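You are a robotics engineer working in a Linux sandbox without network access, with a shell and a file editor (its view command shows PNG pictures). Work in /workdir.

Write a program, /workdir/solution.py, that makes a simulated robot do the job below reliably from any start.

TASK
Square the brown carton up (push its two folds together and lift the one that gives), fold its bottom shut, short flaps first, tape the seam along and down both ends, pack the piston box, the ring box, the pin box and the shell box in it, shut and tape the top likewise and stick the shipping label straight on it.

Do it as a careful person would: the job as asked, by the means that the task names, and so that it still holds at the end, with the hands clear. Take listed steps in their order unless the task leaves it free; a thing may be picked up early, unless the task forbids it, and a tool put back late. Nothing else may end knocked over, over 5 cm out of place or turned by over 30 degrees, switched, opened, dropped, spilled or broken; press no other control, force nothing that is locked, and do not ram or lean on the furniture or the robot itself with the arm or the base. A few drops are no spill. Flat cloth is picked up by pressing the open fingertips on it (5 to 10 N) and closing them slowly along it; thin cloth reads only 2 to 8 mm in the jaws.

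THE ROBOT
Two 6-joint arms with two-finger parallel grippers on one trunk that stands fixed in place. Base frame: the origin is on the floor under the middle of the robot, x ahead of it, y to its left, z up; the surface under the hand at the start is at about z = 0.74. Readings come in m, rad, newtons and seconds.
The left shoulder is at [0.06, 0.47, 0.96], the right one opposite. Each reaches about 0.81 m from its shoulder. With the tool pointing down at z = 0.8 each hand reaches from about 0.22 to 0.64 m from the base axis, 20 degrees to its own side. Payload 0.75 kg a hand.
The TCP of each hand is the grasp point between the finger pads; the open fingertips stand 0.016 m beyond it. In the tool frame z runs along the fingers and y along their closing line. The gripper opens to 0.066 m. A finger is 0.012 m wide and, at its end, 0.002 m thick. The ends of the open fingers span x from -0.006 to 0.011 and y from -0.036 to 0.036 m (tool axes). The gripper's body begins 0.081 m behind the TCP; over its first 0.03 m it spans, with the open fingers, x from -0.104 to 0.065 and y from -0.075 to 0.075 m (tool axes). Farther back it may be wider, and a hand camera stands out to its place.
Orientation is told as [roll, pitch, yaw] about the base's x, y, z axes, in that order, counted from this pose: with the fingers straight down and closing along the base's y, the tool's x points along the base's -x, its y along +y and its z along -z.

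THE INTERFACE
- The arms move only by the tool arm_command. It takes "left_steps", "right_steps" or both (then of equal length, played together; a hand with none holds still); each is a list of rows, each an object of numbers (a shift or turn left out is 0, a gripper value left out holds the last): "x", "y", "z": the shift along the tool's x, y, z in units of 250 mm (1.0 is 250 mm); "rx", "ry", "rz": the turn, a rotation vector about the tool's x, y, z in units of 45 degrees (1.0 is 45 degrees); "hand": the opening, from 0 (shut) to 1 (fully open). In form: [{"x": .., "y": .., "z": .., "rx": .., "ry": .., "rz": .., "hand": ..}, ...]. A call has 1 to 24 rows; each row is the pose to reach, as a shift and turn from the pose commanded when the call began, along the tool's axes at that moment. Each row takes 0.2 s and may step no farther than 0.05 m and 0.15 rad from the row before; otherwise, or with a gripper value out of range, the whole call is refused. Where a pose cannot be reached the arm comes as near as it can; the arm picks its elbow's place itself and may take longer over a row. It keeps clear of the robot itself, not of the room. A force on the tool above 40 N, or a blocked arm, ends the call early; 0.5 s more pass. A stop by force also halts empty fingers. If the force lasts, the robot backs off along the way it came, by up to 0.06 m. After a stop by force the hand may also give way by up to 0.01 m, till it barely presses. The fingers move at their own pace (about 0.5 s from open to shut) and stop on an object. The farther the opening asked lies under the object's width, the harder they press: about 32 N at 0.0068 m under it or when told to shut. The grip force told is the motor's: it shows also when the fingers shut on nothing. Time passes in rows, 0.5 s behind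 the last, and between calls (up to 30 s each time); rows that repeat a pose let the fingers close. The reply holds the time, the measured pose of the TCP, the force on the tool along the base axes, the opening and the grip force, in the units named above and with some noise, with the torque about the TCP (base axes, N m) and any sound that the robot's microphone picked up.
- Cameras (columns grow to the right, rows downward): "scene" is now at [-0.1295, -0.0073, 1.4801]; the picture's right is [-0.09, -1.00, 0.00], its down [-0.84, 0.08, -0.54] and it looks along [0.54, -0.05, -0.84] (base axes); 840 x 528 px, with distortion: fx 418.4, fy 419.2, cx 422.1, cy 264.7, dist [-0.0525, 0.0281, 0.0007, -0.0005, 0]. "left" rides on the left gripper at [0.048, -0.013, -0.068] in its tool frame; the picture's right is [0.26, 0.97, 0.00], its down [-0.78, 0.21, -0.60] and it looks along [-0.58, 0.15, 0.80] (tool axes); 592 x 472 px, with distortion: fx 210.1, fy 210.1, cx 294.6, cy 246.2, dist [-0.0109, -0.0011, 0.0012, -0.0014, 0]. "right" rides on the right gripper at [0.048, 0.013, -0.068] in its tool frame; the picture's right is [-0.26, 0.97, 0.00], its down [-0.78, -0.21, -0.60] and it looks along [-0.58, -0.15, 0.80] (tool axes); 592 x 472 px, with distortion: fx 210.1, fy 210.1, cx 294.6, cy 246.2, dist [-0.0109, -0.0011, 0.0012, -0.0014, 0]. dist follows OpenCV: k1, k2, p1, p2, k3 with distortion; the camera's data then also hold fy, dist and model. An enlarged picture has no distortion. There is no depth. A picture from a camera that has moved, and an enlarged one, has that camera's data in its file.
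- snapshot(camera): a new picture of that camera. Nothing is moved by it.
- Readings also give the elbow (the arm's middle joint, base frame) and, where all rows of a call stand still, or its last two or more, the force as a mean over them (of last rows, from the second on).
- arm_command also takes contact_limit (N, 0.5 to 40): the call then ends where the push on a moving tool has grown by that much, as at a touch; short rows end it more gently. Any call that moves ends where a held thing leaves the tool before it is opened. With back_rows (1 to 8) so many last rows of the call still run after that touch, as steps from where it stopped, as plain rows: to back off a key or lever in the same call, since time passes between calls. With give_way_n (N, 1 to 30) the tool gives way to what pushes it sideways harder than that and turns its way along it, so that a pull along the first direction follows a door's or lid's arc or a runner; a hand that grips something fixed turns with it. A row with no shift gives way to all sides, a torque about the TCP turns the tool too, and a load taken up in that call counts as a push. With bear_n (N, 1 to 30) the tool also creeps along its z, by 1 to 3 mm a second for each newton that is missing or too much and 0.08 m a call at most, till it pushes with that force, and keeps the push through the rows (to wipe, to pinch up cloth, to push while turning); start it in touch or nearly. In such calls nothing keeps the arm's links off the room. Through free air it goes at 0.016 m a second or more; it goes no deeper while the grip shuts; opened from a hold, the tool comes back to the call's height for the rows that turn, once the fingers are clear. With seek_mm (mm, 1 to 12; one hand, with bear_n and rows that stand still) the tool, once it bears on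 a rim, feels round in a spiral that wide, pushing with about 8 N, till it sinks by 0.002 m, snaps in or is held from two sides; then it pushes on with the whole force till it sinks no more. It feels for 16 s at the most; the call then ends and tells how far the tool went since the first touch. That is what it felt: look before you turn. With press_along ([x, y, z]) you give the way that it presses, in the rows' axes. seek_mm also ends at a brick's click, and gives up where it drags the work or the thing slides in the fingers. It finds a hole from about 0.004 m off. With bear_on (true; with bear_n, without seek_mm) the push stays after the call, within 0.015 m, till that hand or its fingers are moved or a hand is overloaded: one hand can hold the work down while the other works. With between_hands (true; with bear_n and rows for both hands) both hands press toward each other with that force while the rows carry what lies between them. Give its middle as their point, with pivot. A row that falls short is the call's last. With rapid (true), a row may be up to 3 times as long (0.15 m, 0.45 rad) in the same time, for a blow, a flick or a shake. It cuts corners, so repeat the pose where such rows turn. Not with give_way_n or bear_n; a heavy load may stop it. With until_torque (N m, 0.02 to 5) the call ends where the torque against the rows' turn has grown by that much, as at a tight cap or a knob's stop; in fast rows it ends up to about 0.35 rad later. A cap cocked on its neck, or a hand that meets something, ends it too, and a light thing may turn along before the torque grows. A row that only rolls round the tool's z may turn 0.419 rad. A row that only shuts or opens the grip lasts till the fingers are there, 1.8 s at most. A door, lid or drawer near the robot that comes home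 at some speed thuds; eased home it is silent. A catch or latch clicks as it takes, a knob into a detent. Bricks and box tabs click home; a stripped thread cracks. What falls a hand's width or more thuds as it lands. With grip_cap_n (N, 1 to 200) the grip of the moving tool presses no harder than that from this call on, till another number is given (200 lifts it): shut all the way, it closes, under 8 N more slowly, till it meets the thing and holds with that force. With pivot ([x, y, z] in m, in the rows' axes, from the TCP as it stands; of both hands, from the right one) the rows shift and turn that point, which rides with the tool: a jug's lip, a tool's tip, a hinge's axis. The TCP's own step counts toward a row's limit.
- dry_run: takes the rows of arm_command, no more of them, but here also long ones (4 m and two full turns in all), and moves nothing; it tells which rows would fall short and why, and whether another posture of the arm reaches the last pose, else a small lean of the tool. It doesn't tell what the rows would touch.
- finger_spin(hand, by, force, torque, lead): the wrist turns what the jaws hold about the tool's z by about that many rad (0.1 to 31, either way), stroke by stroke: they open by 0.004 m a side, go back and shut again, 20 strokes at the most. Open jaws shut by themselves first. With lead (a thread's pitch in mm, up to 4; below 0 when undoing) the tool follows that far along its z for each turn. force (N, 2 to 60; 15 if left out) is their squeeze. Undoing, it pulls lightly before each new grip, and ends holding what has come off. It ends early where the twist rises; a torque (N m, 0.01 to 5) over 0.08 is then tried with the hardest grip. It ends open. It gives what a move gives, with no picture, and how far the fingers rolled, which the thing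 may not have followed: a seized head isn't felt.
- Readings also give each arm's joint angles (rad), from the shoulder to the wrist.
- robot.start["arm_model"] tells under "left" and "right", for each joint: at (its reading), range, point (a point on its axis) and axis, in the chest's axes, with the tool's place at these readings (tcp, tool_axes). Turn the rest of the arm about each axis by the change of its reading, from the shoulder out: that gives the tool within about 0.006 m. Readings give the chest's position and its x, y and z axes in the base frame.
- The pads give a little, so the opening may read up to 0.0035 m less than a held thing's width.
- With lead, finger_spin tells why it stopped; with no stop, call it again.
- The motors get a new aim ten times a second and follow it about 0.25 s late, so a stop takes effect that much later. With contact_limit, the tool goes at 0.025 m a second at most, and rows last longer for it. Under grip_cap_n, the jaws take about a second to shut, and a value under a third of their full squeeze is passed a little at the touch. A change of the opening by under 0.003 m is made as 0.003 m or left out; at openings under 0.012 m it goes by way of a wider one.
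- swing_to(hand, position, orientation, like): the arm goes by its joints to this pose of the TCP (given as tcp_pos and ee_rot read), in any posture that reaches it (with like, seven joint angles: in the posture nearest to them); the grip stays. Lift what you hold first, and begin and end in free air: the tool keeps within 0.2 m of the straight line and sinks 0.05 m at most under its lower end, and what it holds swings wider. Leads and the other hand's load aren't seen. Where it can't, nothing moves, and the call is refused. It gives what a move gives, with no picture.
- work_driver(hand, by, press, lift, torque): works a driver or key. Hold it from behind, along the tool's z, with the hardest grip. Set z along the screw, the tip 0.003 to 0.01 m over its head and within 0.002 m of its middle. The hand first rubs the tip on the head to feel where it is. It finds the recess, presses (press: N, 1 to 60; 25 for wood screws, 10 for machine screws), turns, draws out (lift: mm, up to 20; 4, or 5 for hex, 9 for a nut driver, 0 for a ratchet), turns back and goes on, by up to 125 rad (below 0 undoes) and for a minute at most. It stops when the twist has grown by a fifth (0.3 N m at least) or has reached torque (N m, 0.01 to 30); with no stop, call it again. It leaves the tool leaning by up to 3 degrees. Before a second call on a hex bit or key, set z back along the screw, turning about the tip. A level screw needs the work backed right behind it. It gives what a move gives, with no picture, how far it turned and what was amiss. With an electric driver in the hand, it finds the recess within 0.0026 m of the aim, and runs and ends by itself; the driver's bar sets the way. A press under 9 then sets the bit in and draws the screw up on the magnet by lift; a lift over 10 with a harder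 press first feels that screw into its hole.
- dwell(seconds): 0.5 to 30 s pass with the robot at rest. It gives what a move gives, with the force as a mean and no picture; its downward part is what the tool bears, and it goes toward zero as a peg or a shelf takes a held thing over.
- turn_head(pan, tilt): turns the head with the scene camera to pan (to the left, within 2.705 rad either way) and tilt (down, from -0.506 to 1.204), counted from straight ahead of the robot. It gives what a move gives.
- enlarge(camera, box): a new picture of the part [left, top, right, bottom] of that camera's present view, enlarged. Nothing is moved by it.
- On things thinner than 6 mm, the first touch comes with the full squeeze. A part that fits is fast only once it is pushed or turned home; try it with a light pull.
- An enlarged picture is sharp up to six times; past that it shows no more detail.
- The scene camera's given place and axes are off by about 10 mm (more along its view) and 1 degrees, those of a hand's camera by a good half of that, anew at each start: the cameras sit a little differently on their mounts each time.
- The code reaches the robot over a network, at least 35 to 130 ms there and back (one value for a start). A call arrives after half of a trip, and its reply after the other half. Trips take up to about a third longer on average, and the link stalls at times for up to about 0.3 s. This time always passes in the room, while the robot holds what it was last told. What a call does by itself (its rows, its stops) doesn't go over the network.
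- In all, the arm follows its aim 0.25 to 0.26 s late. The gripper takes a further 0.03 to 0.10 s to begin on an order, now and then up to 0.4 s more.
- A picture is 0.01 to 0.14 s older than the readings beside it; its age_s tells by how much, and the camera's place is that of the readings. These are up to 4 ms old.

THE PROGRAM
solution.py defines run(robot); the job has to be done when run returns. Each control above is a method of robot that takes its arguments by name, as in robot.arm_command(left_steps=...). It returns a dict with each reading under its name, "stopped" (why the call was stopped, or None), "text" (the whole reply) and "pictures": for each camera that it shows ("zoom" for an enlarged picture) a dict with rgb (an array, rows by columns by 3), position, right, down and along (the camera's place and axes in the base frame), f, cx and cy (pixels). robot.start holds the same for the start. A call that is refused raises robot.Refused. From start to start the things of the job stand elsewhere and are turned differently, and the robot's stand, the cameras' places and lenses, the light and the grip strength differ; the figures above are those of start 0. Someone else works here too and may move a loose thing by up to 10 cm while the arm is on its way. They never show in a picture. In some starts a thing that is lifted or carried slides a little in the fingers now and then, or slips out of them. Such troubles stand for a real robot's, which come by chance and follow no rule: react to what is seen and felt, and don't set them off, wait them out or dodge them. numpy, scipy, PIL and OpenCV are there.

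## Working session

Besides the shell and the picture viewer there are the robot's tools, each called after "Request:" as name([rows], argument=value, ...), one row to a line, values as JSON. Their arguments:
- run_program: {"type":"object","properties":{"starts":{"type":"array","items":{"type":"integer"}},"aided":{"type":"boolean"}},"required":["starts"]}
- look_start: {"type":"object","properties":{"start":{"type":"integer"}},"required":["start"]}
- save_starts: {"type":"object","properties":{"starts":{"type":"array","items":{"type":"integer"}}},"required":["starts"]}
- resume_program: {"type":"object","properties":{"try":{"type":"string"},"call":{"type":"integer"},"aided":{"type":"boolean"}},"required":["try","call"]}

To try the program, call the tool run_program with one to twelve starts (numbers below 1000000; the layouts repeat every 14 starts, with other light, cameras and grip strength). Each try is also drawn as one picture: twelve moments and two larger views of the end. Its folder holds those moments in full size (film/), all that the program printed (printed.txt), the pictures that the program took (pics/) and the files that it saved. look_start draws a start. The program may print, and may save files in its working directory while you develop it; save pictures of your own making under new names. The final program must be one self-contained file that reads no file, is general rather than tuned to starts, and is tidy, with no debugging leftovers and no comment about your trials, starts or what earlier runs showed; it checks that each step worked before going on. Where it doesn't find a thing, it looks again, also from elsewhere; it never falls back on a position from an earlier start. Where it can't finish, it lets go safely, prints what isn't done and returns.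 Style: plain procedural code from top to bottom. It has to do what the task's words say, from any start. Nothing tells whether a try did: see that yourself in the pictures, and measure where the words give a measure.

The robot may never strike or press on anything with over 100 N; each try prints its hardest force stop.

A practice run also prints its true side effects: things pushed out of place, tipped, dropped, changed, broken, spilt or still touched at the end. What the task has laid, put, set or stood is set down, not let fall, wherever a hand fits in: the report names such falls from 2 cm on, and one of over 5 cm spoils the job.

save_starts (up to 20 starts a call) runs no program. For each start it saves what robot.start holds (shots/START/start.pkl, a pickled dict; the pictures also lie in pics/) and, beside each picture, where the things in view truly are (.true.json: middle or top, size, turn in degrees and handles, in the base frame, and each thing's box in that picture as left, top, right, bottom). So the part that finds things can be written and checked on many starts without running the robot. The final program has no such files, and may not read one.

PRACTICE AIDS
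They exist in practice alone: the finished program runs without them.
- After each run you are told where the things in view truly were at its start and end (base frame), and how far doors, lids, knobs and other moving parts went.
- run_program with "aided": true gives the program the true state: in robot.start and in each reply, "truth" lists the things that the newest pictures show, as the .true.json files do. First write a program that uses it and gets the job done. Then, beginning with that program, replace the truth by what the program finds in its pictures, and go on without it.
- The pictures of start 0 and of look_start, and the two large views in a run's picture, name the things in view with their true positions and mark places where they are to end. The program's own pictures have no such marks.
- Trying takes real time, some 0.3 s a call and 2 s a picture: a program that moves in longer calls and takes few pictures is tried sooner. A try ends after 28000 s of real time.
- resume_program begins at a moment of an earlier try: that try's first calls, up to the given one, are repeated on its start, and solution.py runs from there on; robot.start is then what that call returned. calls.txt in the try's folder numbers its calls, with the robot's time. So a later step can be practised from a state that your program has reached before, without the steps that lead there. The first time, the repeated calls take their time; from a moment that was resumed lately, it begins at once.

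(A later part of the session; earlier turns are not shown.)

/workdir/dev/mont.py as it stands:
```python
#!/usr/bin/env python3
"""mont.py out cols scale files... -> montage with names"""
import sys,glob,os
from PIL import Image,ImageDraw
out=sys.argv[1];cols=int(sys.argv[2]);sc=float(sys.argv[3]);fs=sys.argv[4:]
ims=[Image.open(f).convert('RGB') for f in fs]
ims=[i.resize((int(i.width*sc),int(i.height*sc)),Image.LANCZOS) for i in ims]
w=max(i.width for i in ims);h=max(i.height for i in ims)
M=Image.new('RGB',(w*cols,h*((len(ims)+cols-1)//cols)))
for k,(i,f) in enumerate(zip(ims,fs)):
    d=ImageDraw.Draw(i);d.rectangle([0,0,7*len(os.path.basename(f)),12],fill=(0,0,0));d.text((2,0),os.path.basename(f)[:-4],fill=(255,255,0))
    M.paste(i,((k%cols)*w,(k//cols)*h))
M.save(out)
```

```bash
cd /workdir; cat src/c_paths.py src/d_steps.py | tail -c +29400; cat src/e_tape.py src/f_pack.py src/g_label.py dev/hooks.py dev/e1.py
```

```text
# ---------------------------------------------------------------- shutting and taping

GUN_MASS, GUN_CENTRE, GUN_NOSE, DROOP = 0.48, vec(0.11, 0.01, 0), pose((0.245, -0.0335, -GUN_HEIGHT)), 45
SHUT = (90, 90, 90, 90)


def hold_seam(C, H, before, y, force):
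    """Lift the left fingers, take them across the carton from one place to another, and keep them pressing there."""
    T = presser(C, y, H, S['skew'])
    advance({'left': [presser(C, before, H + 0.014, S['skew']), raised(T, 0.014), raised(T, 0.004),
                      pushing('left', T, vec(0, 0, -force))]}, 0.05)
    if measured('left')[2, 3] - T[2, 3] > 0.009:
        raise Trouble('the long flaps do not lie flat')


def fold_long_flaps(H, flaps):
    """Fold both long flaps down and leave the left fingers pressing on the seam."""
    C = see_standing(H, flaps, S['carton'])
    start = min(*S['flaps'][[0, 2]], 0) - 15
    S['skew'] = choose(SKEWS, lambda skew: seam_margin(C, H, start, skew, obstacles()))
    paths = {'left': long_flap_path('left', C, H, start, S['skew'], 0),
             'right': best_path('right', [long_flap_path('right', C, H, start, skew, roll)
                                          for skew in SKEWS for roll in ROLLS], 0)}
    goto({'left': paths['left'] + [presser(C, y, H, S['skew']) for y in (-0.016, 0.05)], 'right': paths['right']},
         dict.fromkeys(HANDS, 0))
    check_standing(H, flaps, C)
    advance({hand: paths[hand][1:5] for hand in HANDS}, 0.07)
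    advance({hand: [pushing(hand, T, (4 + a / 12) * C[:3, :3] @ (0, SIDE[hand] * cos(a), -sin(a)))
                    for a, T in zip(FOLDING, paths[hand][5:])] for hand in HANDS}, 0.05)
    if measured('right')[2, 3] - paths['right'][-1][2, 3] > 0.008:
        raise Trouble('the long flaps are jammed')
    hold_seam(C, H, 0.033, -0.016, 12)
    advance({'right': [raised(paths['right'][-1], 0.01), shifted(paths['right'][-1], C[:3, :3] @ (0, -0.04, 0.08))]}, 0.1)
    park('right')
    see_standing(H, SHUT, C)
    if min(S['flaps'][[0, 2]]) < 75:
        raise Trouble('a long flap sprang open')
    return C


def lifting_arc(G, hold):
    """The hand's way from the lying gun until that stands on its nose and lies in the jaws as the hold has it."""
    droop = np.degrees(np.arctan2(hold[0, 2], -hold[2, 2]))
    return [G @ GUN_NOSE @ pose(R=rot('y', a)) @ inv(GUN_NOSE) @ pose(hold[:3, 3], rot('y', droop - a) @ hold[:3, :3])
            for a in np.linspace(0, droop, 6)]


def gun_in_hand():
    return measured('right') @ inv(S['gun hold'])


def bear_gun(hold):
    S['gun hold'] = hold
    S['load']['right'] = (GUN_MASS, apply(inv(hold), GUN_CENTRE))


def check_gun():
    if not 0.012 < opening_of('right') < 0.027:
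        S['load']['right'] = NO_LOAD
        raise Trouble('the tape gun is not in the hand')


def carry_gun(q, solids):
    """Swing the held gun to a posture, by the way that keeps it farthest from the solids."""
    now = S['q']['right']
    points = apply(inv(S['gun hold']), np.vstack([corners(solid) for solid in gun_solids(np.eye(4))]))

    def room(postures):
        line = np.vstack([np.linspace(a, b, 12) for a, b in zip([now] + postures, postures)])
        swept = np.vstack([apply(forward('right', between), points) for between in line])
        return min([swept[:, 2].min() - TABLE] + [distance_to(swept, solid) for solid in solids]) / 0.04

    ways = [[q]] + [[np.r_[parking(a)[:5], b[5]], q] for a in (now, q) for b in (q, now)]
    ways += [[parking(now), parking(q), q]]
    stopped = swing({'right': choose(ways, room)}, 0.16)
    check_gun()
    if stopped:
        raise Trouble('the tape gun met something on its way')


def take_gun():
    """Grip the handle lightly, raise it until the gun stands on its nose, then grip hard and lift."""
    G = see_gun()
    arc = lifting_arc(G, gun_hold(DROOP))
    goto({'right': [raised(arc[0], 0.12)] + arc + [raised(arc[-1], 0.12)]}, {'right': OPEN})
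    G = fit_gun(look('right'), G, LYING_SPREAD, 0.01)
    if G is None:
        raise Trouble('the tape gun is no longer where it was')
    arc = lifting_arc(G, gun_hold(DROOP))
    advance({'right': [raised(arc[0], 0.05), arc[0]]}, 0.07)
    squeeze({'right': 0}, grip_cap_n=10)
    check_gun()
    S['load']['right'] = (0.3, np.zeros(3))
    move({'right': arc[1:]}, 0.07)
    squeeze({'right': 0}, grip_cap_n=200)
    bear_gun(gun_hold(DROOP))
    move({'right': raised(arc[-1], 0.12)}, 0.1)
    check_gun()
    return G


def measure_gun():
    """See how the gun lies in the jaws."""
    view, hold = look_closely(look(), apply(gun_in_hand(), (0.09, 0, 0)), 0.19), S['gun hold']
    for turn in (0, -10, 10, -20, 20):
        guess = measured('right') @ inv(pose(hold[:3, 3], rot('y', turn) @ hold[:3, :3]))
        G = fit_gun(view, guess, (0.008, 0.003, 0.008, 0.04, 0.2, 0.04), 0.025)
        if G is not None:
            return bear_gun(inv(G) @ measured('right'))
    raise Trouble('the tape gun does not lie right in the hand')


def rolling(C, x, z, pitch, normal, force):
    """The aim at which the roller presses on the carton, given that the gun yields a little in the jaws."""
    hold, G = S['gun hold'], rolling_gun(C, x, z, pitch, normal)
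    push = -force * C[:3, :3] @ (cos(normal), 0, sin(normal))
    grasp, roller, centre = apply(G, [hold[:3, 3], ROLLER, GUN_CENTRE])
    torque = G[:3, 2] @ (np.cross(roller - grasp, -push) + np.cross(centre - grasp, (0, 0, -9.81 * GUN_MASS)))
    yielded = rot('z', -9 * np.sign(torque) * max(0, abs(torque) - 0.45))
    return pressing('right', G @ pose(hold[:3, 3], yielded @ hold[:3, :3]), push, roller)


def roll(C, leg, speed=0.04):
    """Lead the roller along one leg of its course. Returns what was heard."""
    S['heard'] = ''
    stopped = move({'right': [rolling(C, *step) for step in leg]}, speed, turn=0.3)
    check_gun()
    if stopped:
        raise Trouble('the tape gun was stopped: %s' % stopped)
    return S['heard']


def hovering(C, H):
    return rolling_gun(C, 0.19, H + 0.03, 250, 0) @ S['gun hold']


def lay_tape(C, H):
    """Roll the tape up the far end, along the seam and down the near end, and cut it."""
    up, along, down, off = tape_course(H)
    solids = obstacles('gun') + [standing_solid(C, H)]
    course = [hovering(C, H)] + [rolling_gun(C, *step[:4]) @ S['gun hold'] for step in up + along + down + off]
    carry_gun(best_posture('right', course)[0], solids)
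    measure_gun()
    roll(C, [(END + 0.035, *up[0][1:])], 0.08)
    roll(C, up)
    gun_report('up')
    hold_seam(C, H, -0.016, 0.05, 20)
    roll(C, along)
    gun_report('along')
    roll(C, down)
    gun_report('down')
    roll(C, off)
    roll(C, [(0, H + 0.1, 275, 90, 0), (0.17, H + 0.1, 260, 90, 0)], 0.1)
    advance({'left': presser(C, 0.07, H + 0.06, S['skew'])}, 0.1)
    park('left')


def put_gun_back(G):
    """Stand the gun on its nose where it lay, lower the handle and let go."""
    arc = lifting_arc(G, S['gun hold'])[::-1]
    path = [raised(arc[0], 0.12)] + arc + [raised(arc[-1], 0.12)]
    carry_gun(best_posture('right', path)[0], obstacles('gun') + [standing_solid(S['carton'], ON_FLAPS)])
    measure_gun()
    gun_report('over home')
    arc = lifting_arc(G, S['gun hold'])[::-1]
    move({'right': [raised(arc[0], 0.03), arc[0]]}, 0.07)
    S['load']['right'] = (0.3, np.zeros(3))
    squeeze({'right': 0}, grip_cap_n=10)
    move({'right': arc[1:]}, 0.06)
    S['load']['right'] = NO_LOAD
    squeeze({'right': 0.05}, grip_cap_n=200)
    advance({'right': raised(arc[-1], 0.12)}, 0.1)
    park('right')


# ---------------------------------------------------------------- turning over and packing

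SPREAD = (-60, 0, -60, 0)
# Each box's place on the carton's floor, the side that the hand's back is turned to, its tilt and its lean.
SLOTS = {'piston box': (0.0, -0.041, -1, -3, 0), 'ring box': (0.038, 0.037, 1, -7, -10),
         'pin box': (-0.03, 0.007, 1, 0, 5), 'shell box': (-0.025, 0.048, 1, -11, 2)}


def turn_over():
    C = see_standing(ON_FLAPS, SHUT, S['carton'])
    options = [{hand: carry_path(hand, turning_over(C, S['packing'], way), roll) for hand, roll in zip(HANDS, rolls)}
               for way in (1, -1) for rolls in itertools.product(ROLLS, ROLLS)]
    paths = choose(options, lambda paths: min(margin(hand, paths[hand], OPEN, obstacles()) for hand in HANDS))
    goto(paths, dict.fromkeys(HANDS, 0.06))
    check_standing(ON_FLAPS, SHUT, C)
    carry(paths, 5)
    see_standing(ON_BOTTOM, (0, 0, 0, 0), S['packing'])


def spread_long_flaps():
    """Bend the long flaps outward to make room for the hand."""
    C = see_standing(ON_BOTTOM, S['flaps'], S['carton'])
    options = [{hand: spreading_path(hand, C, ON_BOTTOM, side * SIDE[hand], roll) for hand, roll in zip(HANDS, rolls)}
               for side in (1, -1) for rolls in itertools.product(ROLLS, ROLLS)]
    paths = choose(options, lambda paths: min(margin(hand, paths[hand], 0, obstacles()) for hand in HANDS))
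    goto(paths, dict.fromkeys(HANDS, 0))
    check_standing(ON_BOTTOM, S['flaps'], C)
    advance({hand: paths[hand][1] for hand in HANDS}, 0.06)
    advance({hand: paths[hand][2:] for hand in HANDS}, 0.06)
    call('dwell', seconds=3)
    advance({hand: [paths[hand][-3], raised(paths[hand][-4], 0.08)] for hand in HANDS}, 0.08)
    park()
    see_standing(ON_BOTTOM, SPREAD, C)


def slot_path(name, C, half):
    """The left hand's way down to the box's place, with the fingers along the carton."""
    x, y, side, tilt, lean = SLOTS[name]
    height = 2 * CARD + 0.003 + half[2] + max(half[:2]) * abs(sin(lean))
    T = C @ pose((x, y, height), rot('y', lean) @ rot('z', 90 * side)) @ box_hold(half, tilt, 0)
    inner = shifted(T, C[:3, :3] @ (-0.3 * x, -0.2 * y, 0))
    return [aloft('left', inner), raised(inner, 0.12), raised(inner, 0.085), T]


def packing_hold(name, solids):
    """A hold across the box's longest side that suits its place in the carton, or None."""
    B, half = S['things'][name][0]
    holds = [(hold, width) for hold, width in box_holds(half, [SLOTS[name][3]]) if width > 2 * max(half[:2]) - 0.001]
    scores = [margin('left', from_above('left', B @ hold), OPEN, solids) for hold, _ in holds]
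    return holds[np.argmax(scores)] if max(scores) > 0.3 else None


def shows_inside(view, name, C):
    """Whether the picture shows the box within the carton."""
    return any(np.all(np.abs(apply(inv(C), place)[:2]) < (LENGTH / 2, WIDTH / 2)) for _, place in box_patches(view, name))


def pack_box(name):
    C = see_standing(ON_BOTTOM, SPREAD, S['carton'])
    carton = (raised(C, ON_FLAPS / 2), vec(END, WIDTH / 2 + FLAP, ON_FLAPS / 2))
    see_box(name)
    if packing_hold(name, obstacles(name) + [carton]) is None:
        shift_box(name, [(carton[0], carton[1] + 0.05)], [carton])
    hold = packing_hold(name, obstacles(name) + [carton])
    if hold is None:
        raise Trouble('the left hand cannot take the %s' % name)
    path = slot_path(name, C, S['things'][name][0][1])
    pick_box('left', name, *hold)
    check_standing(ON_BOTTOM, SPREAD, C)
    put_box('left', name, path, hold[1])
    inside = shows_inside(look('left'), name, C)
    advance({'left': path[0]}, 0.15)
    park()
    if not inside:
        raise Trouble('the %s is not in the carton' % name)
    del S['things'][name]


# ---------------------------------------------------------------- the label

BITE = 0.014


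def label_hold(tilt, skew, roll):
    """The tool in the label's frame: one finger over its overhanging end and one under it."""
    R = rot('z', skew) @ rot('y', tilt) @ axes((1, 0, 0), y=(0, 0, 1)) @ rot('z', roll)
    return tip_at(vec(BITE - LABEL_SIZE[0] / 2, 0, 0), R)


def drawing_path(L, hold):
    """Down before the feeder, in to the label's end, and back and up with it."""
    return [L @ shifted(hold, (x, 0, z)) for x, z in ((-0.05, 0.12), (-0.045, 0), (0, 0), (-0.03, 0.008), (-0.07, 0.03), (-0.09, 0.14))]


def label_place(C):
    """Where the label belongs: along the farther top flap, with its x toward the left hand."""
    return C @ pose((0, 0.035, ON_BOTTOM + CARD), rot('z', 180))


def laying_path(C, hold):
    """The hanging end of the label touches down first; the hand then sinks and draws back so that it lies flat."""
    return [label_place(C) @ shifted(hold, (x, 0, z)) for x, z in (
        (0.013, 0.13), (0.013, 0.062), (0.013, 0.047), (0.006, 0.032), (0.002, 0.02), (0.001, 0.012))]


def smoother(C, x, z, roll):
    """The left fingertips over the label's middle line."""
    return label_place(C) @ tip_at(vec(x, 0, z + 0.003), rot('y', 40) @ rot('z', roll) @ DOWN)


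# ======== development hooks
import pickle, os, sys, time
np.set_printoptions(precision=3, suppress=True, linewidth=200)
DEV = {'n': 0, 'truth': {}, 'seen': [], 'pics': 0}
KNOWN = {'clock', 'chest position', 'chest axes', 'head pan, tilt'} | {h + '_' + k for h in HANDS for k in ('tcp_pos', 'ee_rot', 'wrist_force', 'wrist_torque', 'opening', 'grasp_force', 'joint angles', 'elbow')}
_call = call
def call(name, **args):
    r = _call(name, **args); DEV['n'] += 1
    if 'truth' in r:
        DEV['seen'] = [t['name'] for t in r['truth']]; DEV['truth'].update({t['name']: t for t in r['truth']})
    with open('log.pkl', 'ab') as f:
        pickle.dump((DEV['n'], name, args, {k: v for k, v in r.items() if k != 'pictures'}, {k: S[k] for k in ('aim', 'q', 'offset', 'mount', 'load')}), f)
    who = next((f.name for f in __import__('traceback').extract_stack()[-2::-1] if f.name not in ('play', 'move', 'swing', 'goto', 'squeeze', 'advance', 'park', 'call')), '')
    if r.get('stopped'): print('  #%d %s STOPPED: %s' % (DEV['n'], who, r['stopped'][:110]))
    extra = [l for l in r['text'].split('\n') if l.split(':')[0] not in KNOWN and 'allow a turn' not in l and l != 'taken' and 'of its own' not in l and not l.startswith('stop') and 'mean force' not in l]
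    if extra: print('  #%d %s: %s' % (DEV['n'], who, ' | '.join(extra)[:230]))
    return r
def mark(tag=''):
    keep = {k: ({a: b for a, b in v.items() if a != 'pictures'} if k == 'now' else v) for k, v in S.items() if k != 'robot'}
    pickle.dump((keep, DEV), open('state_%d.pkl' % DEV['n'], 'wb')); print('MARK', DEV['n'], tag, 't=%.0f' % S['now']['clock'])
def resume(robot, run, n):
    s, d = pickle.load(open('/workdir/runs/%s/state_%d.pkl' % (run, n), 'rb')); S['adrift']=set(); S.update(s); DEV.update(d); S['robot'] = robot
    if 'clock' in robot.start: S['now'] = robot.start
def show(*hands, tag=''):
    for hand in hands or HANDS:
        M = measured(hand); A = S['aim'][hand]; r = S['now']
        print('#%d %s %s' % (DEV['n'], tag, hand[0]), M[:3, 3], 'lag', np.round((A[:3, 3] - M[:3, 3]) * 1000).astype(int), np.round(np.degrees(M[:3, :3] @ turn_between(M, A))).astype(int), 'F', np.round(r[hand + '_wrist_force']).astype(int), 'o %.1f' % (r[hand + '_opening'] * 1000), 'BRANCH' if np.abs(joints(hand) - S['q'][hand]).max() > 0.5 else '')
def angles(tag=''):
    out = ['%s=%.0f' % (''.join(w[0] for w in n.split()[2:]), DEV['truth'][n]['now']) for n in DEV['seen'] if abs(DEV['truth'][n].get('now', 0)) > 1.5]
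    c = DEV['truth'].get('brown carton', {})
    print('#%d %s' % (DEV['n'], tag), ' '.join(sorted(out)), c.get('centre'), c.get('yaw'), c.get('tilt'))
def snap(point=None, radius=0.2, tag=''):
    look() if point is None else look_closely(S.get('head') or look(), np.array(point, float), radius); angles(tag)
def xyz(T): return '(%.3f %.3f %.0f)'%(T[0,3],T[1,3],heading(T[:3,0]))
from scipy.optimize import least_squares
def carton_true():
    t = DEV['truth']['brown carton']; return t
def true_gun(prior):
    t = DEV['truth']['red tape gun']
    def res(v):
        G = prior @ nudge(v); y = np.radians(t['yaw'])
        return np.r_[(G[:3, 3] - t['handles'][0]) / 3e-4, (apply(G, (0.0934, 0.017, 0)) - t['centre']) / 3e-4,
                     (np.degrees(np.arccos(G[2, 2])) - t.get('tilt', 0)) / 0.3, (G[1, 0] * np.cos(y) - G[0, 0] * np.sin(y)) / 0.004, v[3:] / 0.1]
    return prior @ nudge(least_squares(res, np.zeros(6)).x)
def gun_report(tag=''):
    if 'red tape gun' not in DEV['seen']: return print('#%d %s (gun unseen)' % (DEV['n'], tag))
    B = gun_in_hand(); G = true_gun(B); g = inv(S['carton']) @ G; b = inv(S['carton']) @ B; h = inv(G) @ measured('right'); t = DEV['truth'].get('brown carton', {})
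    print('#%d %s roller' % (DEV['n'], tag), np.round(apply(g, ROLLER) * 1000).astype(int), 'believed', np.round(apply(b, ROLLER) * 1000).astype(int), 'phi %.0f side %.0f twist %.0f droop %.0f' % (np.degrees(np.arctan2(g[2, 0], g[0, 0])) % 360, np.degrees(np.arcsin(g[1, 0])), np.degrees(np.arcsin(g[1, 1])), np.degrees(np.arctan2(h[0, 2], -h[2, 2]))), t.get('centre'), t.get('yaw'))
def boxes():
    for n in BOXES:
        t = DEV['truth'].get(n)
        if t: print('   ', n, np.round(apply(inv(S['carton']), t['centre']) * 1000).astype(int), 'yaw %.0f tilt %s' % (wrap(t['yaw'] - heading(S['carton'][:3, 0]), 180), t.get('tilt')), '' if n in DEV['seen'] else '(old)')
def rep(tag=''):
    t=DEV['truth']['shipping label']; print('#%d %s'%(DEV['n'],tag),{k:v for k,v in t.items() if k not in('name','box','size')},'' if 'shipping label' in DEV['seen'] else 'OLD')
def run(robot):
    resume(robot,'053_start6',621); H=ON_BOTTOM; C=S['carton']; hold=label_hold(15,0,0)
    path=laying_path(C,hold); P=label_place(C)[:3,3]; print(P,best_posture('right',path)[1],clearance(path,0,[standing_solid(C,H)]))
    goto({'right':path}); v=look()
    def pic(tag): look_closely(v,P,0.12); rep(tag)
    advance({'right':path[1]},0.06); d=settle('right',path[1]); pic('hover'); look('right')
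    for T in path[2:]: advance({'right':shifted(T,d)},0.03); show('right'); pic('down')
    mark('laid')
    roll=choose(ROLLS,lambda r:margin('left',[smoother(C,x,z,r) for x,z in ((.045,.06),(.045,0),(-.05,0))],0)); print(roll)
    goto({'left':[smoother(C,x,z,roll) for x,z in ((.045,.06),(.045,0),(-.05,0))]},{'left':0})
    advance({'left':[smoother(C,.04,.01,roll),pushing('left',smoother(C,.04,0,roll),vec(0,0,-5))]},0.04); show(); pic('pressed')
    advance({'left':pushing('left',smoother(C,.0,0,roll),vec(0,0,-5))},0.03); show(); pic('wiped'); mark('held')
    squeeze({'right':0.012}); pic('opened')
    for x,z in ((-.012,.012),(-.035,.014),(-.07,.06)): advance({'right':label_place(C)@shifted(hold,(x,0,z))},0.03); show('right'); pic('back')
    park('right')
    advance({'left':pushing('left',smoother(C,-.052,0,roll),vec(0,0,-5))},0.03); show('left'); pic('wiped')
    advance({'left':smoother(C,-.052,.06,roll)},0.06); park(); pic('done'); mark('done')
```

View /workdir/start0/pics/000_scene.png

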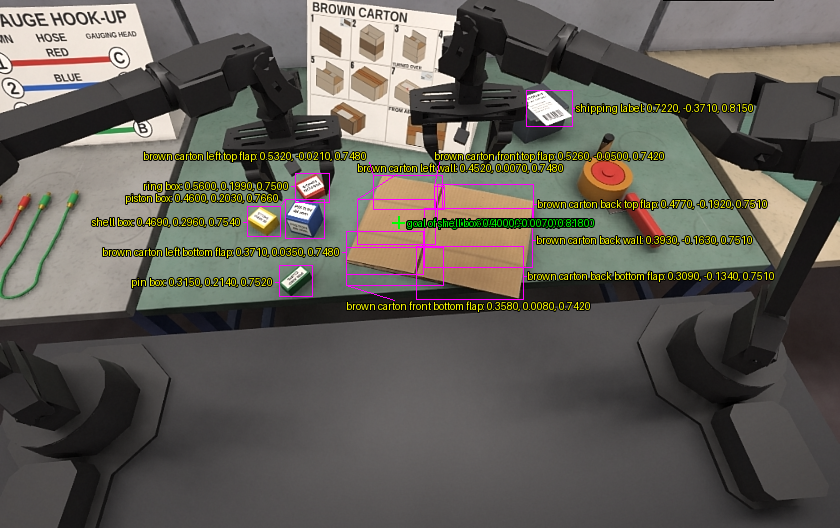

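View /workdir/m1.png

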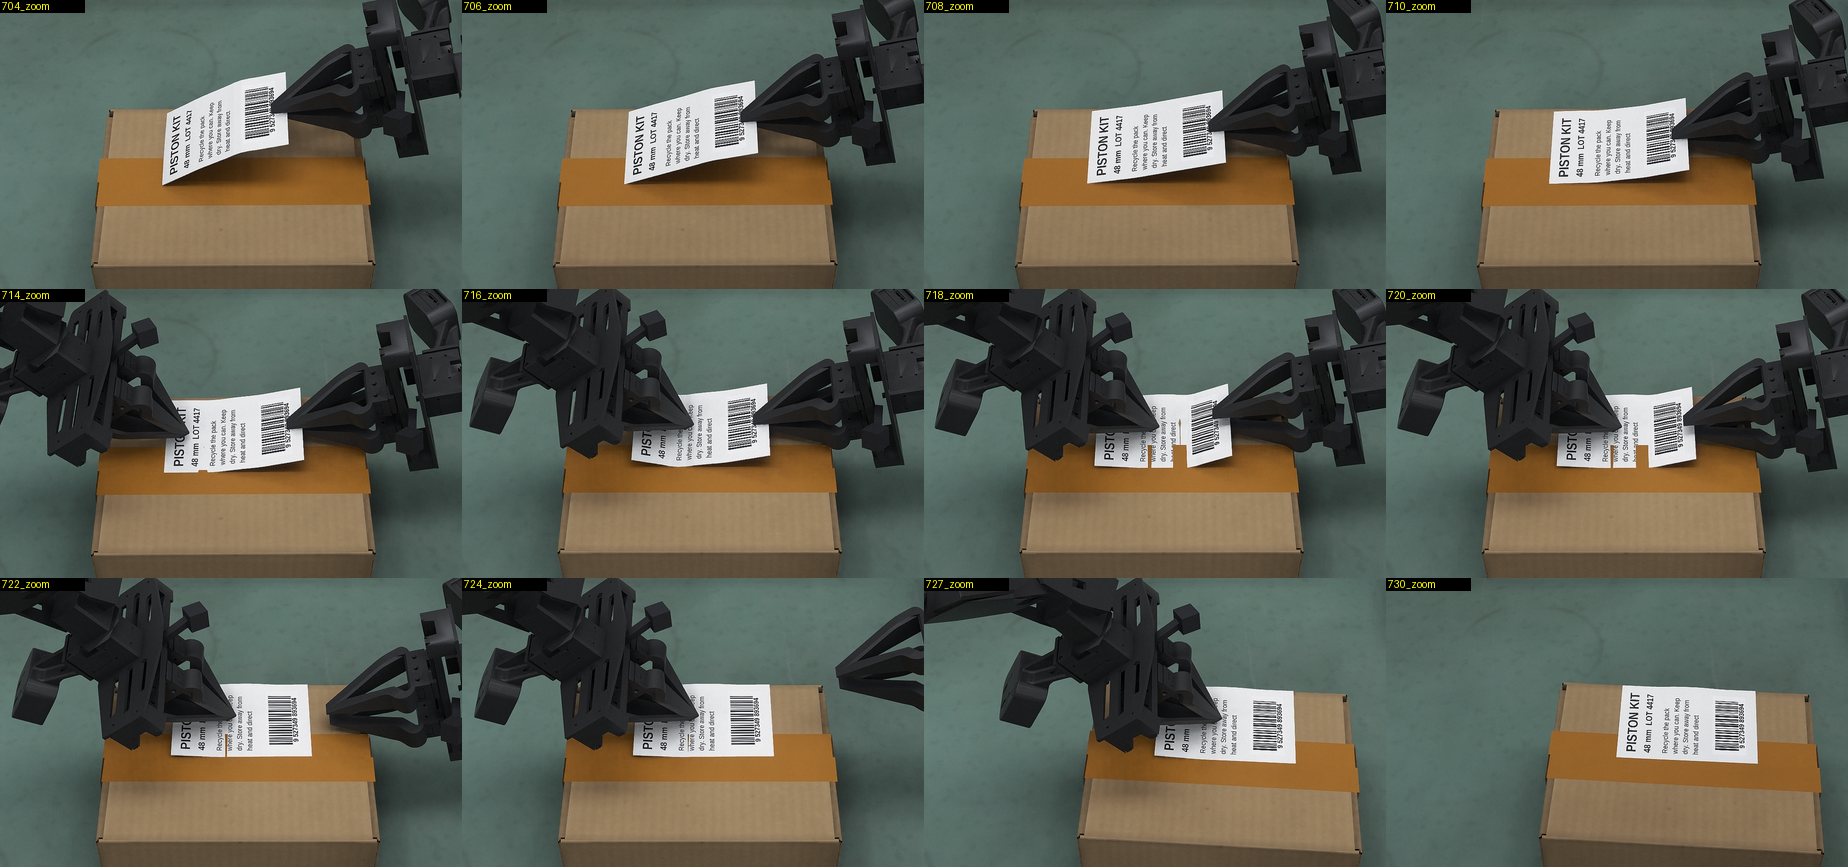

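```bash
cd /workdir; ls runs | tail -20; cat runs/054_start6/printed.txt | tail -60; cat dev/off.py dev/last.sh dev/fl.py dev/lg.py dev/plan2.py
```

```text
036_start5
036_start6
037_start6
038_start6
039_start6
040_start6
041_start6
042_start6
043_start6
044_start6
045_start6
046_start6
047_start6
048_start6
049_start6
050_start6
051_start6
052_start6
053_start6
054_start6
[0.409 0.017 0.848] 0.5274985986194551 0.008804797639139668
#628 hover {'centre': [0.411, 0.028, 0.887], 'yaw': -1.0, 'tilt': 30, 'foot_top_z': [0.862, 0.913]} 
#630  r [ 0.413 -0.029  0.9  ] lag [ 0 -1 -1] [0 0 0] F [-1  0  1] o 0.0 
#631 down {'centre': [0.411, 0.027, 0.871], 'yaw': 0.0, 'tilt': 31, 'foot_top_z': [0.845, 0.897]} 
#632  r [ 0.414 -0.036  0.887] lag [-1 -1 -3] [0 0 0] F [1 2 2] o 0.0 
#633 down {'centre': [0.412, 0.023, 0.864], 'yaw': 0.0, 'tilt': 23, 'foot_top_z': [0.844, 0.885]} 
#634  r [ 0.415 -0.041  0.873] lag [-2 -1 -2] [0 0 0] F [1 0 2] o 0.0 
#635 down {'centre': [0.413, 0.021, 0.858], 'yaw': 0.0, 'tilt': 15, 'foot_top_z': [0.844, 0.872]} 
#636  r [ 0.415 -0.042  0.865] lag [-1  0 -1] [0 0 0] F [0 0 2] o 0.0 
#637 down {'centre': [0.412, 0.02, 0.853], 'yaw': 0.0, 'tilt': 9, 'foot_top_z': [0.844, 0.863]} 
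MARK 637 laid t=1056
0
#640  l [0.409 0.071 0.861] lag [-2  2 -8] [1 1 0] F [0 1 8] o 0.0 
#640  r [ 0.415 -0.043  0.864] lag [-2  0  0] [0 0 0] F [0 1 0] o 0.0 
#641 pressed {'centre': [0.413, 0.019, 0.853], 'yaw': 0.0, 'tilt': 10, 'foot_top_z': [0.844, 0.861]} 
#642  l [0.417 0.035 0.862] lag [-10  -2 -10] [ 1  1 -1] F [-5 11  8] o 0.0 
#642  r [ 0.42  -0.046  0.864] lag [-6  4  0] [0 0 0] F [ 1 -4  1] o 0.0 
#643 wiped {'centre': [0.418, 0.015, 0.853], 'yaw': -1.0, 'tilt': 9, 'foot_top_z': [0.844, 0.861]} 
MARK 643 held t=1069
#645 opened {'centre': [0.417, 0.015, 0.852], 'yaw': 0.0, 'tilt': 1, 'foot_top_z': [0.844, 0.861]} 
#646  r [ 0.412 -0.053  0.865] lag [ 0 -1 -1] [0 0 0] F [ 5  4 -3] o 11.9 
#647 back {'centre': [0.417, 0.014, 0.85], 'yaw': 0.0, 'tilt': 1, 'foot_top_z': [0.844, 0.857]} 
#648  r [ 0.412 -0.076  0.865] lag [-1  0  2] [0 0 0] F [ 4  2 -3] o 12.2 
#649 back {'centre': [0.417, 0.013, 0.846], 'yaw': 0.0, 'tilt': 1, 'foot_top_z': [0.844, 0.849]} 
#650  r [ 0.412 -0.112  0.91 ] lag [0 0 3] [0 0 0] F [ 4  2 -3] o 12.2 
#651 back {'centre': [0.417, 0.013, 0.846], 'yaw': 0.0, 'tilt': 1, 'foot_top_z': [0.844, 0.848]} 
#653  l [ 0.412 -0.019  0.861] lag [ -6   0 -11] [ 1  1 -1] F [-5  8  8] o 0.0 
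#654 wiped {'centre': [0.413, -0.037, 0.846], 'yaw': -4.0, 'tilt': 1, 'foot_top_z': [0.844, 0.848]} 
#657 done {'centre': [0.412, -0.037, 0.846], 'yaw': -4.0, 'tilt': 1, 'foot_top_z': [0.844, 0.847]} 
MARK 657 done t=1086
import sys,glob,time,pickle,os; sys.path.insert(0,'/workdir/dev')
import cam
from PIL import Image
for f in sorted(glob.glob('/workdir/src/*.py')): exec(compile(open(f).read(),f,'exec'))
np.set_printoptions(precision=3, suppress=True, linewidth=200)
def state(run,n=None):
    f=sorted(glob.glob(f'/workdir/runs/{run}/state_*.pkl'),key=lambda f:int(f.split('_')[-1][:-4]))[0] if n is None else f'/workdir/runs/{run}/state_{n}.pkl'
    s,d=pickle.load(open(f,'rb')); S.update(s); return d
def pics(run,kind): return sorted(glob.glob(f'/workdir/runs/{run}/pics/*_{kind}.png'),key=lambda f:int(os.path.basename(f).split('_')[0]))
def view_of(f,camera='scene'):
    p=cam.load(f); v=digest(p,camera); v['rgb']=p['rgb']; return v
def overlay(v,parts,col=(255,0,255),im=None):
    im=v['rgb'].copy() if im is None else im
    for part in parts: cv2.polylines(im,[cv2.convexHull(np.clip(pixels(v,part),-5000,5000).round().astype(np.int32))],True,col,1)
    return im
def classes(v):
    im=np.full(v['rgb'].shape,128,np.uint8)
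    for k,c in dict(mat=(60,110,100),dark=(0,0,0),white=(255,255,255),brown=(170,120,70),orange=(255,128,0),yellow=(255,255,0),red=(255,0,0),blue=(0,0,255),green=(0,255,0)).items(): im[v[k]]=c
    return im
def save(tiles,cols,name='m1.png',scale=1):
    h=max(t.shape[0] for t in tiles); w=max(t.shape[1] for t in tiles); out=np.zeros((h*((len(tiles)+cols-1)//cols),w*cols,3),np.uint8)
    for i,t in enumerate(tiles): out[i//cols*h:i//cols*h+t.shape[0],i%cols*w:i%cols*w+t.shape[1]]=t
    Image.fromarray(cv2.resize(out,None,fx=scale,fy=scale,interpolation=cv2.INTER_AREA if scale<1 else cv2.INTER_NEAREST)).save('/workdir/'+name)
#!/bin/bash
# last.sh pattern n cols scale : montage of last n matching pictures of newest run
d=$(ls -d /workdir/runs/* | tail -1); cd $d/pics; /workdir/dev/mont.py /workdir/m1.png $3 $4 $(ls *.png | grep -E "$1" | sort -n | tail -$2); echo $d
#!/usr/bin/env python3
"""fl.py run first last : flap angles per call"""
exec(open('/workdir/dev/off.py').read())
L=cam.log(sys.argv[1])
for n in range(int(sys.argv[2]),int(sys.argv[3])+1):
    if n in L and 'clock' in L[n][3]:
        r=L[n][3]; c=[t for t in r.get('truth',[]) if t['name']=='brown carton']
        print(n,' '.join(sorted('%s=%.0f'%(''.join(w[0] for w in t['name'].split()[2:]),t['now']) for t in r.get('truth',[]) if abs(t.get('now',0))>1.5 and 'carton' in t['name'])),(c[0]['centre'],c[0]['yaw']) if c else '')
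#!/usr/bin/env python3
"""lg.py run first last : tip positions, lag and force per call"""
exec(open('/workdir/dev/off.py').read())
L=cam.log(sys.argv[1])
for n in range(int(sys.argv[2]),int(sys.argv[3])+1):
    if n not in L or 'clock' not in L[n][3]: continue
    _,name,args,r,st=L[n]; S.update(st); S['now']=r
    out=[]
    for h in HANDS:
        if h+'_steps' in args or len(sys.argv)>4:
            M=measured(h); out.append('%s tip %s lag %s F %s o%.0f'%(h[0],np.round((apply(M,(0,0,TIP))-(0,0,TABLE))*1000).astype(int),np.round((S['aim'][h][:3,3]-M[:3,3])*1000).astype(int),np.round(r[h+'_wrist_force']).astype(int),r[h+'_opening']*1000))
    print(n,' | '.join(out),'STOP' if r.get('stopped') else '')
"""offline: plan all 14 layouts from the truth"""
exec(open('/workdir/dev/off.py').read())
import layouts
state('036_start6')
FRONT={0:.284,1:.221,2:.277,3:.214,4:.237,5:.238,6:.221,7:.245,8:.222,9:.215,10:.253,11:.263,12:.221,13:.215}
LEFT={0:.521,1:.576,2:.525,3:.373,4:.476,5:.482,6:.568,7:.589,8:.488,9:.583,10:.583,11:.66,12:.664,13:.63}
GUN={0:(.39,-.519),2:(.39,-.519),4:(.34,-.569),6:(.34,-.469),10:(.39,-.469),12:(.34,-.369)}
def setup(s):
    T=layouts.truth(s); f,l=FRONT[s],LEFT[s]
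    S['mat']=np.array([[[f,l]],[[1,l]],[[1,l-1.28]],[[f,l-1.28]]],np.float32)
    g=GUN.get(s) or T['red tape gun']['handles'][0][:2]; t=T['shipping label']
    S['things']={'gun':gun_solids(spot(*g,10,GUN_HEIGHT)),'feeder':feeder_solids(spot(*t['centre'][:2],t['yaw']+90,FEEDER_HEIGHT))}
    for n in BOXES:
        if n in T: h=np.array(BOXES[n][1])/2; S['things'][n]=[(spot(*T[n]['centre'][:2],T[n]['yaw'],h[2]),h)]
    return spot(*T['brown carton']['centre'][:2],T['brown carton']['yaw'])
def xyz(T): return '(%.2f %.2f %.0f)'%(T[0,3],T[1,3],heading(T[:3,0]))
if __name__=='__main__':
  for s in map(int,sys.argv[1:] or range(14)):
    F=setup(s); t0=time.time()
    try:
        plan_bench(F); print(s,'tape',xyz(S['taping']),'%.2f'%taping_margin(S['taping']),'pack',xyz(S['packing']),'open',xyz(S['opening']),'%.0fs'%(time.time()-t0),end=' ')
        zones=work_zones(F)
        for k in range(9):
            names=[n for n in BOXES if n in S['things'] and in_the_way(n,zones)]
            if not names: break
            names.sort(key=lambda name: np.linalg.norm(S['things'][name][0][0][:3, 3] - shoulder('left')))
            hand,hold,w,T=shifting_plan(names[0],zones,[flat_solid(F)]); S['things'][names[0]]=[(T,S['things'][names[0]][0][1])]
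            print('| %s %s t%.0f (%.2f %.2f)'%(names[0][:4],hand[0],np.degrees(np.arccos(-hold[2,2])),*T[:2,3]),end=' ')
        print('%.0fs'%(time.time()-t0),end=' ')
        goal=blend(F,S['opening'],min(1.0,1.0/np.linalg.norm(turn_between(F,S['opening'])+1e-9)))
        M=lambda h,ps,w=OPEN:max(margin(h,p,w,obstacles()) for p in ps)
        P,C,O=S['packing'],S['taping'],S['opening']
        r={'drag':[M(h,[dragging_path(h,F,goal,r) for r in (0,180,90,270)],0) for h in HANDS],'open':[best_posture(h,opening_paths(O)[h])[1]/.15 for h in HANDS]}
        for n,keys in dict(stand=standing_up(shifted(O,(0,.02,0)),P),slb=sliding(P,C,ON_FLAPS),slt=sliding(P,C,ON_BOTTOM),flipA=turning_over(P,P,1),flipB=turning_over(P,P,-1)).items(): r[n]=[M(h,[carry_path(h,keys,x) for x in ROLLS]) for h in HANDS]
        r['short']=[min(M(h,[short_flap_path(h,P,H,x) for x in ROLLS]) for H in (ON_FLAPS,ON_BOTTOM)) for h in HANDS]
        for side in (1,-1): r['spread%d'%side]=[M(h,[spreading_path(h,P,ON_BOTTOM,side*SIDE[h],x) for x in ROLLS],0) for h in HANDS]
        r['longR']=[M('right',[long_flap_path('right',C,H,a,0,x) for x in ROLLS],0) for H,a in ((ON_FLAPS,-20),(ON_BOTTOM,-65))]
        print('\n    weak',{k:np.round(v,1).tolist() for k,v in r.items() if min(v)<.6},'skew',pressing_skew(C,ON_FLAPS,-20),pressing_skew(C,ON_BOTTOM,-65))
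    except Trouble as e: print(s,'TROUBLE',e)
```

```bash
cd /workdir; cat runs/052_start6/printed.txt | cut -c1-250; echo; cat runs/045_start6/printed.txt | cut -c1-220 | head -70; ls runs/052_start6/pics | tr '\n' ' ' | cut -c1-1500
```

```text
#515 (0.342 -0.176 -52) btf=-64 bw=91 ftf=-58 ltf=95 rtf=95 rw=89 [0.405, -0.126, 0.792] -52.0 90
MARK 515 slid t=836
#527 35 btf=91 bw=91 ftf=89 lbf=90 ltf=95 lw=89 rbf=90 rtf=97 rw=89 [0.406, -0.127, 0.792] -53.0 90
MARK 527 long t=857
MARK 537 gun t=883
  #543 roll: heard: rip, rip
  #544 roll: heard: rip
#544 up roller [ 58   4 118] believed [ 64  -2 116] phi 269 side -1 twist -3 droop 51 [0.405, -0.127, 0.792] -53.0
  #546 roll: heard: rip, rip, rip
#547 along roller [-108    1  115] believed [-101    0  118] phi 304 side -1 twist -1 droop 51 [0.405, -0.127, 0.792] -53.0
  #548 roll: heard: rip, rip, snap, rip
#548 down roller [-117    4   45] believed [-104    4   60] phi 326 side -1 twist -0 droop 51 [0.405, -0.127, 0.792] -53.0
  #549 roll: heard: snap
#554  btf=90 bw=91 ftf=91 ltf=95 rbf=90 rtf=95 rw=89 [0.405, -0.127, 0.792] -53.0 90
MARK 554 taped t=940
#558 over home roller [398  39 152] believed [401  40 155] phi 294 side 33 twist 27 droop 50 [0.405, -0.127, 0.792] -53.0
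[[ 1.     0.009  0.     0.612]
 [-0.009  1.     0.    -0.318]
 [ 0.     0.     1.     0.815]
 [ 0.     0.     0.     1.   ]]
MARK 581 gun back t=981
#581  btf=90 ftf=91 rtf=95 [0.405, -0.127, 0.792] -53.0 90

#251 hover roller [201  17 206] believed [205  14 203] phi 250 side 5 twist -0 droop 50 [0.272, -0.188, 0.866] -53.0
#252 before roller [154  -1 124] believed [155  -1 118] phi 209 side -1 twist 1 droop 49 [0.272, -0.188, 0.866] -53.0
#253 (0.13069999999999998, 0.11920000000000003, 210, 0, 0) roller [140   1 122] believed [142   0 116] phi 209 side -1 twist 1 droop 49 [0.272, -0.188, 0.866] -53.0
  #254 roll: heard: rip
#254 (0.10869999999999999, 0.11920000000000003, 210, 0, 5.5) roller [121   0 129] believed [122   1 124] phi 207 side -1 twist 1 droop 49 [0.272, -0.188, 0.866] -53.0
  #255 roll: heard: rip
#255 (0.10869999999999999, 0.13720000000000002, 210, 0, 5.5) roller [121   0 139] believed [120  -1 140] phi 209 side -1 twist 1 droop 49 [0.272, -0.187, 0.866] -53.0
  #256 roll: heard: rip
#256 (0.10869999999999999, 0.15720000000000003, 210, 0, 5.5) roller [120   1 158] believed [120  -1 161] phi 209 side -1 twist 0 droop 49 [0.272, -0.187, 0.866] -53.0
  #257 roll: heard: rip
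#257 (0.10869999999999999, 0.17720000000000002, 210, 0, 5.5) roller [112   1 184] believed [112  -3 187] phi 208 side -1 twist -2 droop 50 [0.272, -0.187, 0.866] -53.0
#258 (0.10869999999999999, 0.18920000000000003, 210, 0, 5.5) roller [110  -3 196] believed [109  -4 197] phi 208 side -2 twist 0 droop 49 [0.272, -0.187, 0.866] -53.0
#259 (0.10869999999999999, 0.20120000000000002, 210, 0, 5.5) roller [111  -1 207] believed [110  -3 209] phi 208 side -2 twist 0 droop 49 [0.272, -0.187, 0.866] -53.0
#260 (0.097, 0.17920000000000003, 240, 90, 2) roller [ 95   3 191] believed [ 97   1 189] phi 240 side -0 twist 0 droop 50 [0.272, -0.187, 0.866] -53.0
#261 (0.097, 0.17920000000000003, 265, 90, 7) roller [ 89   3 189] believed [ 96  -2 188] phi 264 side -0 twist 1 droop 51 [0.272, -0.187, 0.866] -53.0
  #262 roll: heard: rip
#262 (0.08, 0.17920000000000003, 270, 90, 7) roller [ 71   1 189] believed [ 81  -3 188] phi 268 side 0 twist 1 droop 51 [0.272, -0.187, 0.866] -53.0
  #263 roll: heard: rip
#263 (0.06, 0.17920000000000003, 270, 90, 7) roller [ 54   3 190] believed [ 64  -4 188] phi 269 side 0 twist -1 droop 51 [0.272, -0.187, 0.866] -53.0
  #265 roll: heard: rip, rip
#265 (0.02, 0.17920000000000003, 275, 90, 7) roller [ 13   4 189] believed [ 23  -2 189] phi 274 side 0 twist -0 droop 51 [0.275, -0.185, 0.866] -53.0
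  #266 roll: heard: rip
#266 (-0.02, 0.17920000000000003, 275, 90, 7) roller [-26   2 189] believed [-17  -2 190] phi 274 side 0 twist 2 droop 51 [0.275, -0.185, 0.866] -53.0
  #267 roll: heard: rip
#267 (-0.06, 0.17920000000000003, 275, 90, 7) roller [-68   1 189] believed [-58  -2 190] phi 274 side 0 twist 2 droop 51 [0.275, -0.185, 0.866] -53.0
  #268 roll: heard: rip
#268 (-0.09, 0.17920000000000003, 275, 90, 7) roller [-94   2 189] believed [-85  -2 189] phi 274 side 0 twist 0 droop 51 [0.275, -0.185, 0.866] -53.0
#269 (-0.1, 0.17920000000000003, 290, 90, 6) roller [-117   -1  183] believed [-107   -5  185] phi 287 side 0 twist 0 droop 51 [0.275, -0.185, 0.866] -53.0
#270 (-0.1, 0.17920000000000003, 305, 90, 2) roller [-113    3  185] believed [-104   -2  189] phi 303 side 1 twist -1 droop 51 [0.275, -0.185, 0.866] -53.0
#271 (-0.12069999999999999, 0.17920000000000003, 320, 135, 0) roller [-137    3  182] believed [-131   -1  187] phi 318 side 1 twist -0 droop 51 [0.275, -0.185, 0.866] -53.0
#272 (-0.1117, 0.16920000000000002, 325, 180, 0) roller [-131   -1  161] believed [-124   -3  168] phi 324 side 0 twist 0 droop 51 [0.275, -0.185, 0.866] -53.0
#273 (-0.10869999999999999, 0.16720000000000002, 325, 180, 4) roller [-122    3  166] believed [-111   -1  177] phi 326 side 1 twist -1 droop 51 [0.275, -0.185, 0.866] -53.0
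  #274 roll: heard: rip
#274 (-0.10869999999999999, 0.15720000000000003, 325, 180, 5.5) roller [-121    4  150] believed [-103    0  171] phi 325 side 0 twist -1 droop 51 [0.275, -0.185, 0.866] -53.0
  #275 roll: heard: rip
#275 (-0.10869999999999999, 0.13720000000000002, 325, 180, 5.5) roller [-122    4  132] believed [-104    1  155] phi 324 side 0 twist -1 droop 51 [0.275, -0.185, 0.866] -53.0
#276 (-0.10869999999999999, 0.11520000000000002, 325, 180, 5.5) roller [-121    5  113] believed [-102    3  135] phi 324 side 1 twist -0 droop 51 [0.275, -0.185, 0.866] -53.0
#277 (-0.1127, 0.12720000000000004, 322, 180, 0) roller [-144    3  109] believed [-124    0  127] phi 316 side 1 twist -1 droop 51 [0.275, -0.185, 0.866] -53.0
#278 (-0.12069999999999999, 0.17720000000000002, 310, 180, 0) roller [-155    4  163] believed [-131    1  177] phi 304 side 1 twist -1 droop 51 [0.275, -0.185, 0.866] -53.0
  #279 roll: heard: snap
#279 (-0.12069999999999999, 0.25220000000000004, 290, 180, 0) roller [-162    8  248] believed [-135    1  253] phi 283 side 2 twist 0 droop 52 [0.275, -0.185, 0.866] -53.0
MARK 282 taped t=500
#286 over home roller [421  22 145] believed [425  26 151] phi 292 side 32 twist 29 droop 52 [0.277, -0.184, 0.866] -53.0
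(0.338 -0.469 8)
#302  bbf=91 bw=91 fbf=91 lbf=101 rbf=100 rw=89 [0.277, -0.184, 0.866] -53.0 90
MARK 302 back t=526
568_zoom.json 568_zoom.png 569_scene.json 569_scene.png 570_zoom.json 570_zoom.png 572_scene.json 572_scene.png 573_zoom.json 573_zoom.png 580_scene.json 580_scene.png 581_zoom.json 581_zoom.png 582_scene.json 582_scene.png 583_zoom.json 583_zoom.png 585_scene.json 585_scene.png 586_zoom.json 586_zoom.png 592_scene.json 592_scene.png 593_zoom.json 593_zoom.png 594_scene.json 594_scene.png 595_zoom.json 595_zoom.png 598_right.json 598_right.png 606_scene.json 606_scene.png 607_zoom.json 607_zoom.png 621_scene.json 621_scene.png 624_scene.json 624_scene.png 625_zoom.json 625_zoom.png 632_scene.json 632_scene.png 633_zoom.json 633_zoom.png 634_scene.json 634_scene.png 635_zoom.json 635_zoom.png 637_scene.json 637_scene.png 638_zoom.json 638_zoom.png 641_scene.json 641_scene.png 642_zoom.json 642_zoom.png 646_left.json 646_left.png 647_zoom.json 647_zoom.png 650_scene.json 650_scene.png 651_zoom.json 651_zoom.png 
```

```bash
cd /workdir/runs/052_start6/pics; /workdir/dev/mont.py /workdir/m1.png 2 1 625_zoom.png 633_zoom.png 651_zoom.png 647_zoom.png && echo ok; ls ../film
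```

```text
ok
00_816s.png
01_820s.png
02_836s.png
03_841s.png
04_857s.png
05_890s.png
06_940s.png
07_948s.png
08_963s.png
09_965s.png
10_968s.png
11_983s.png
```

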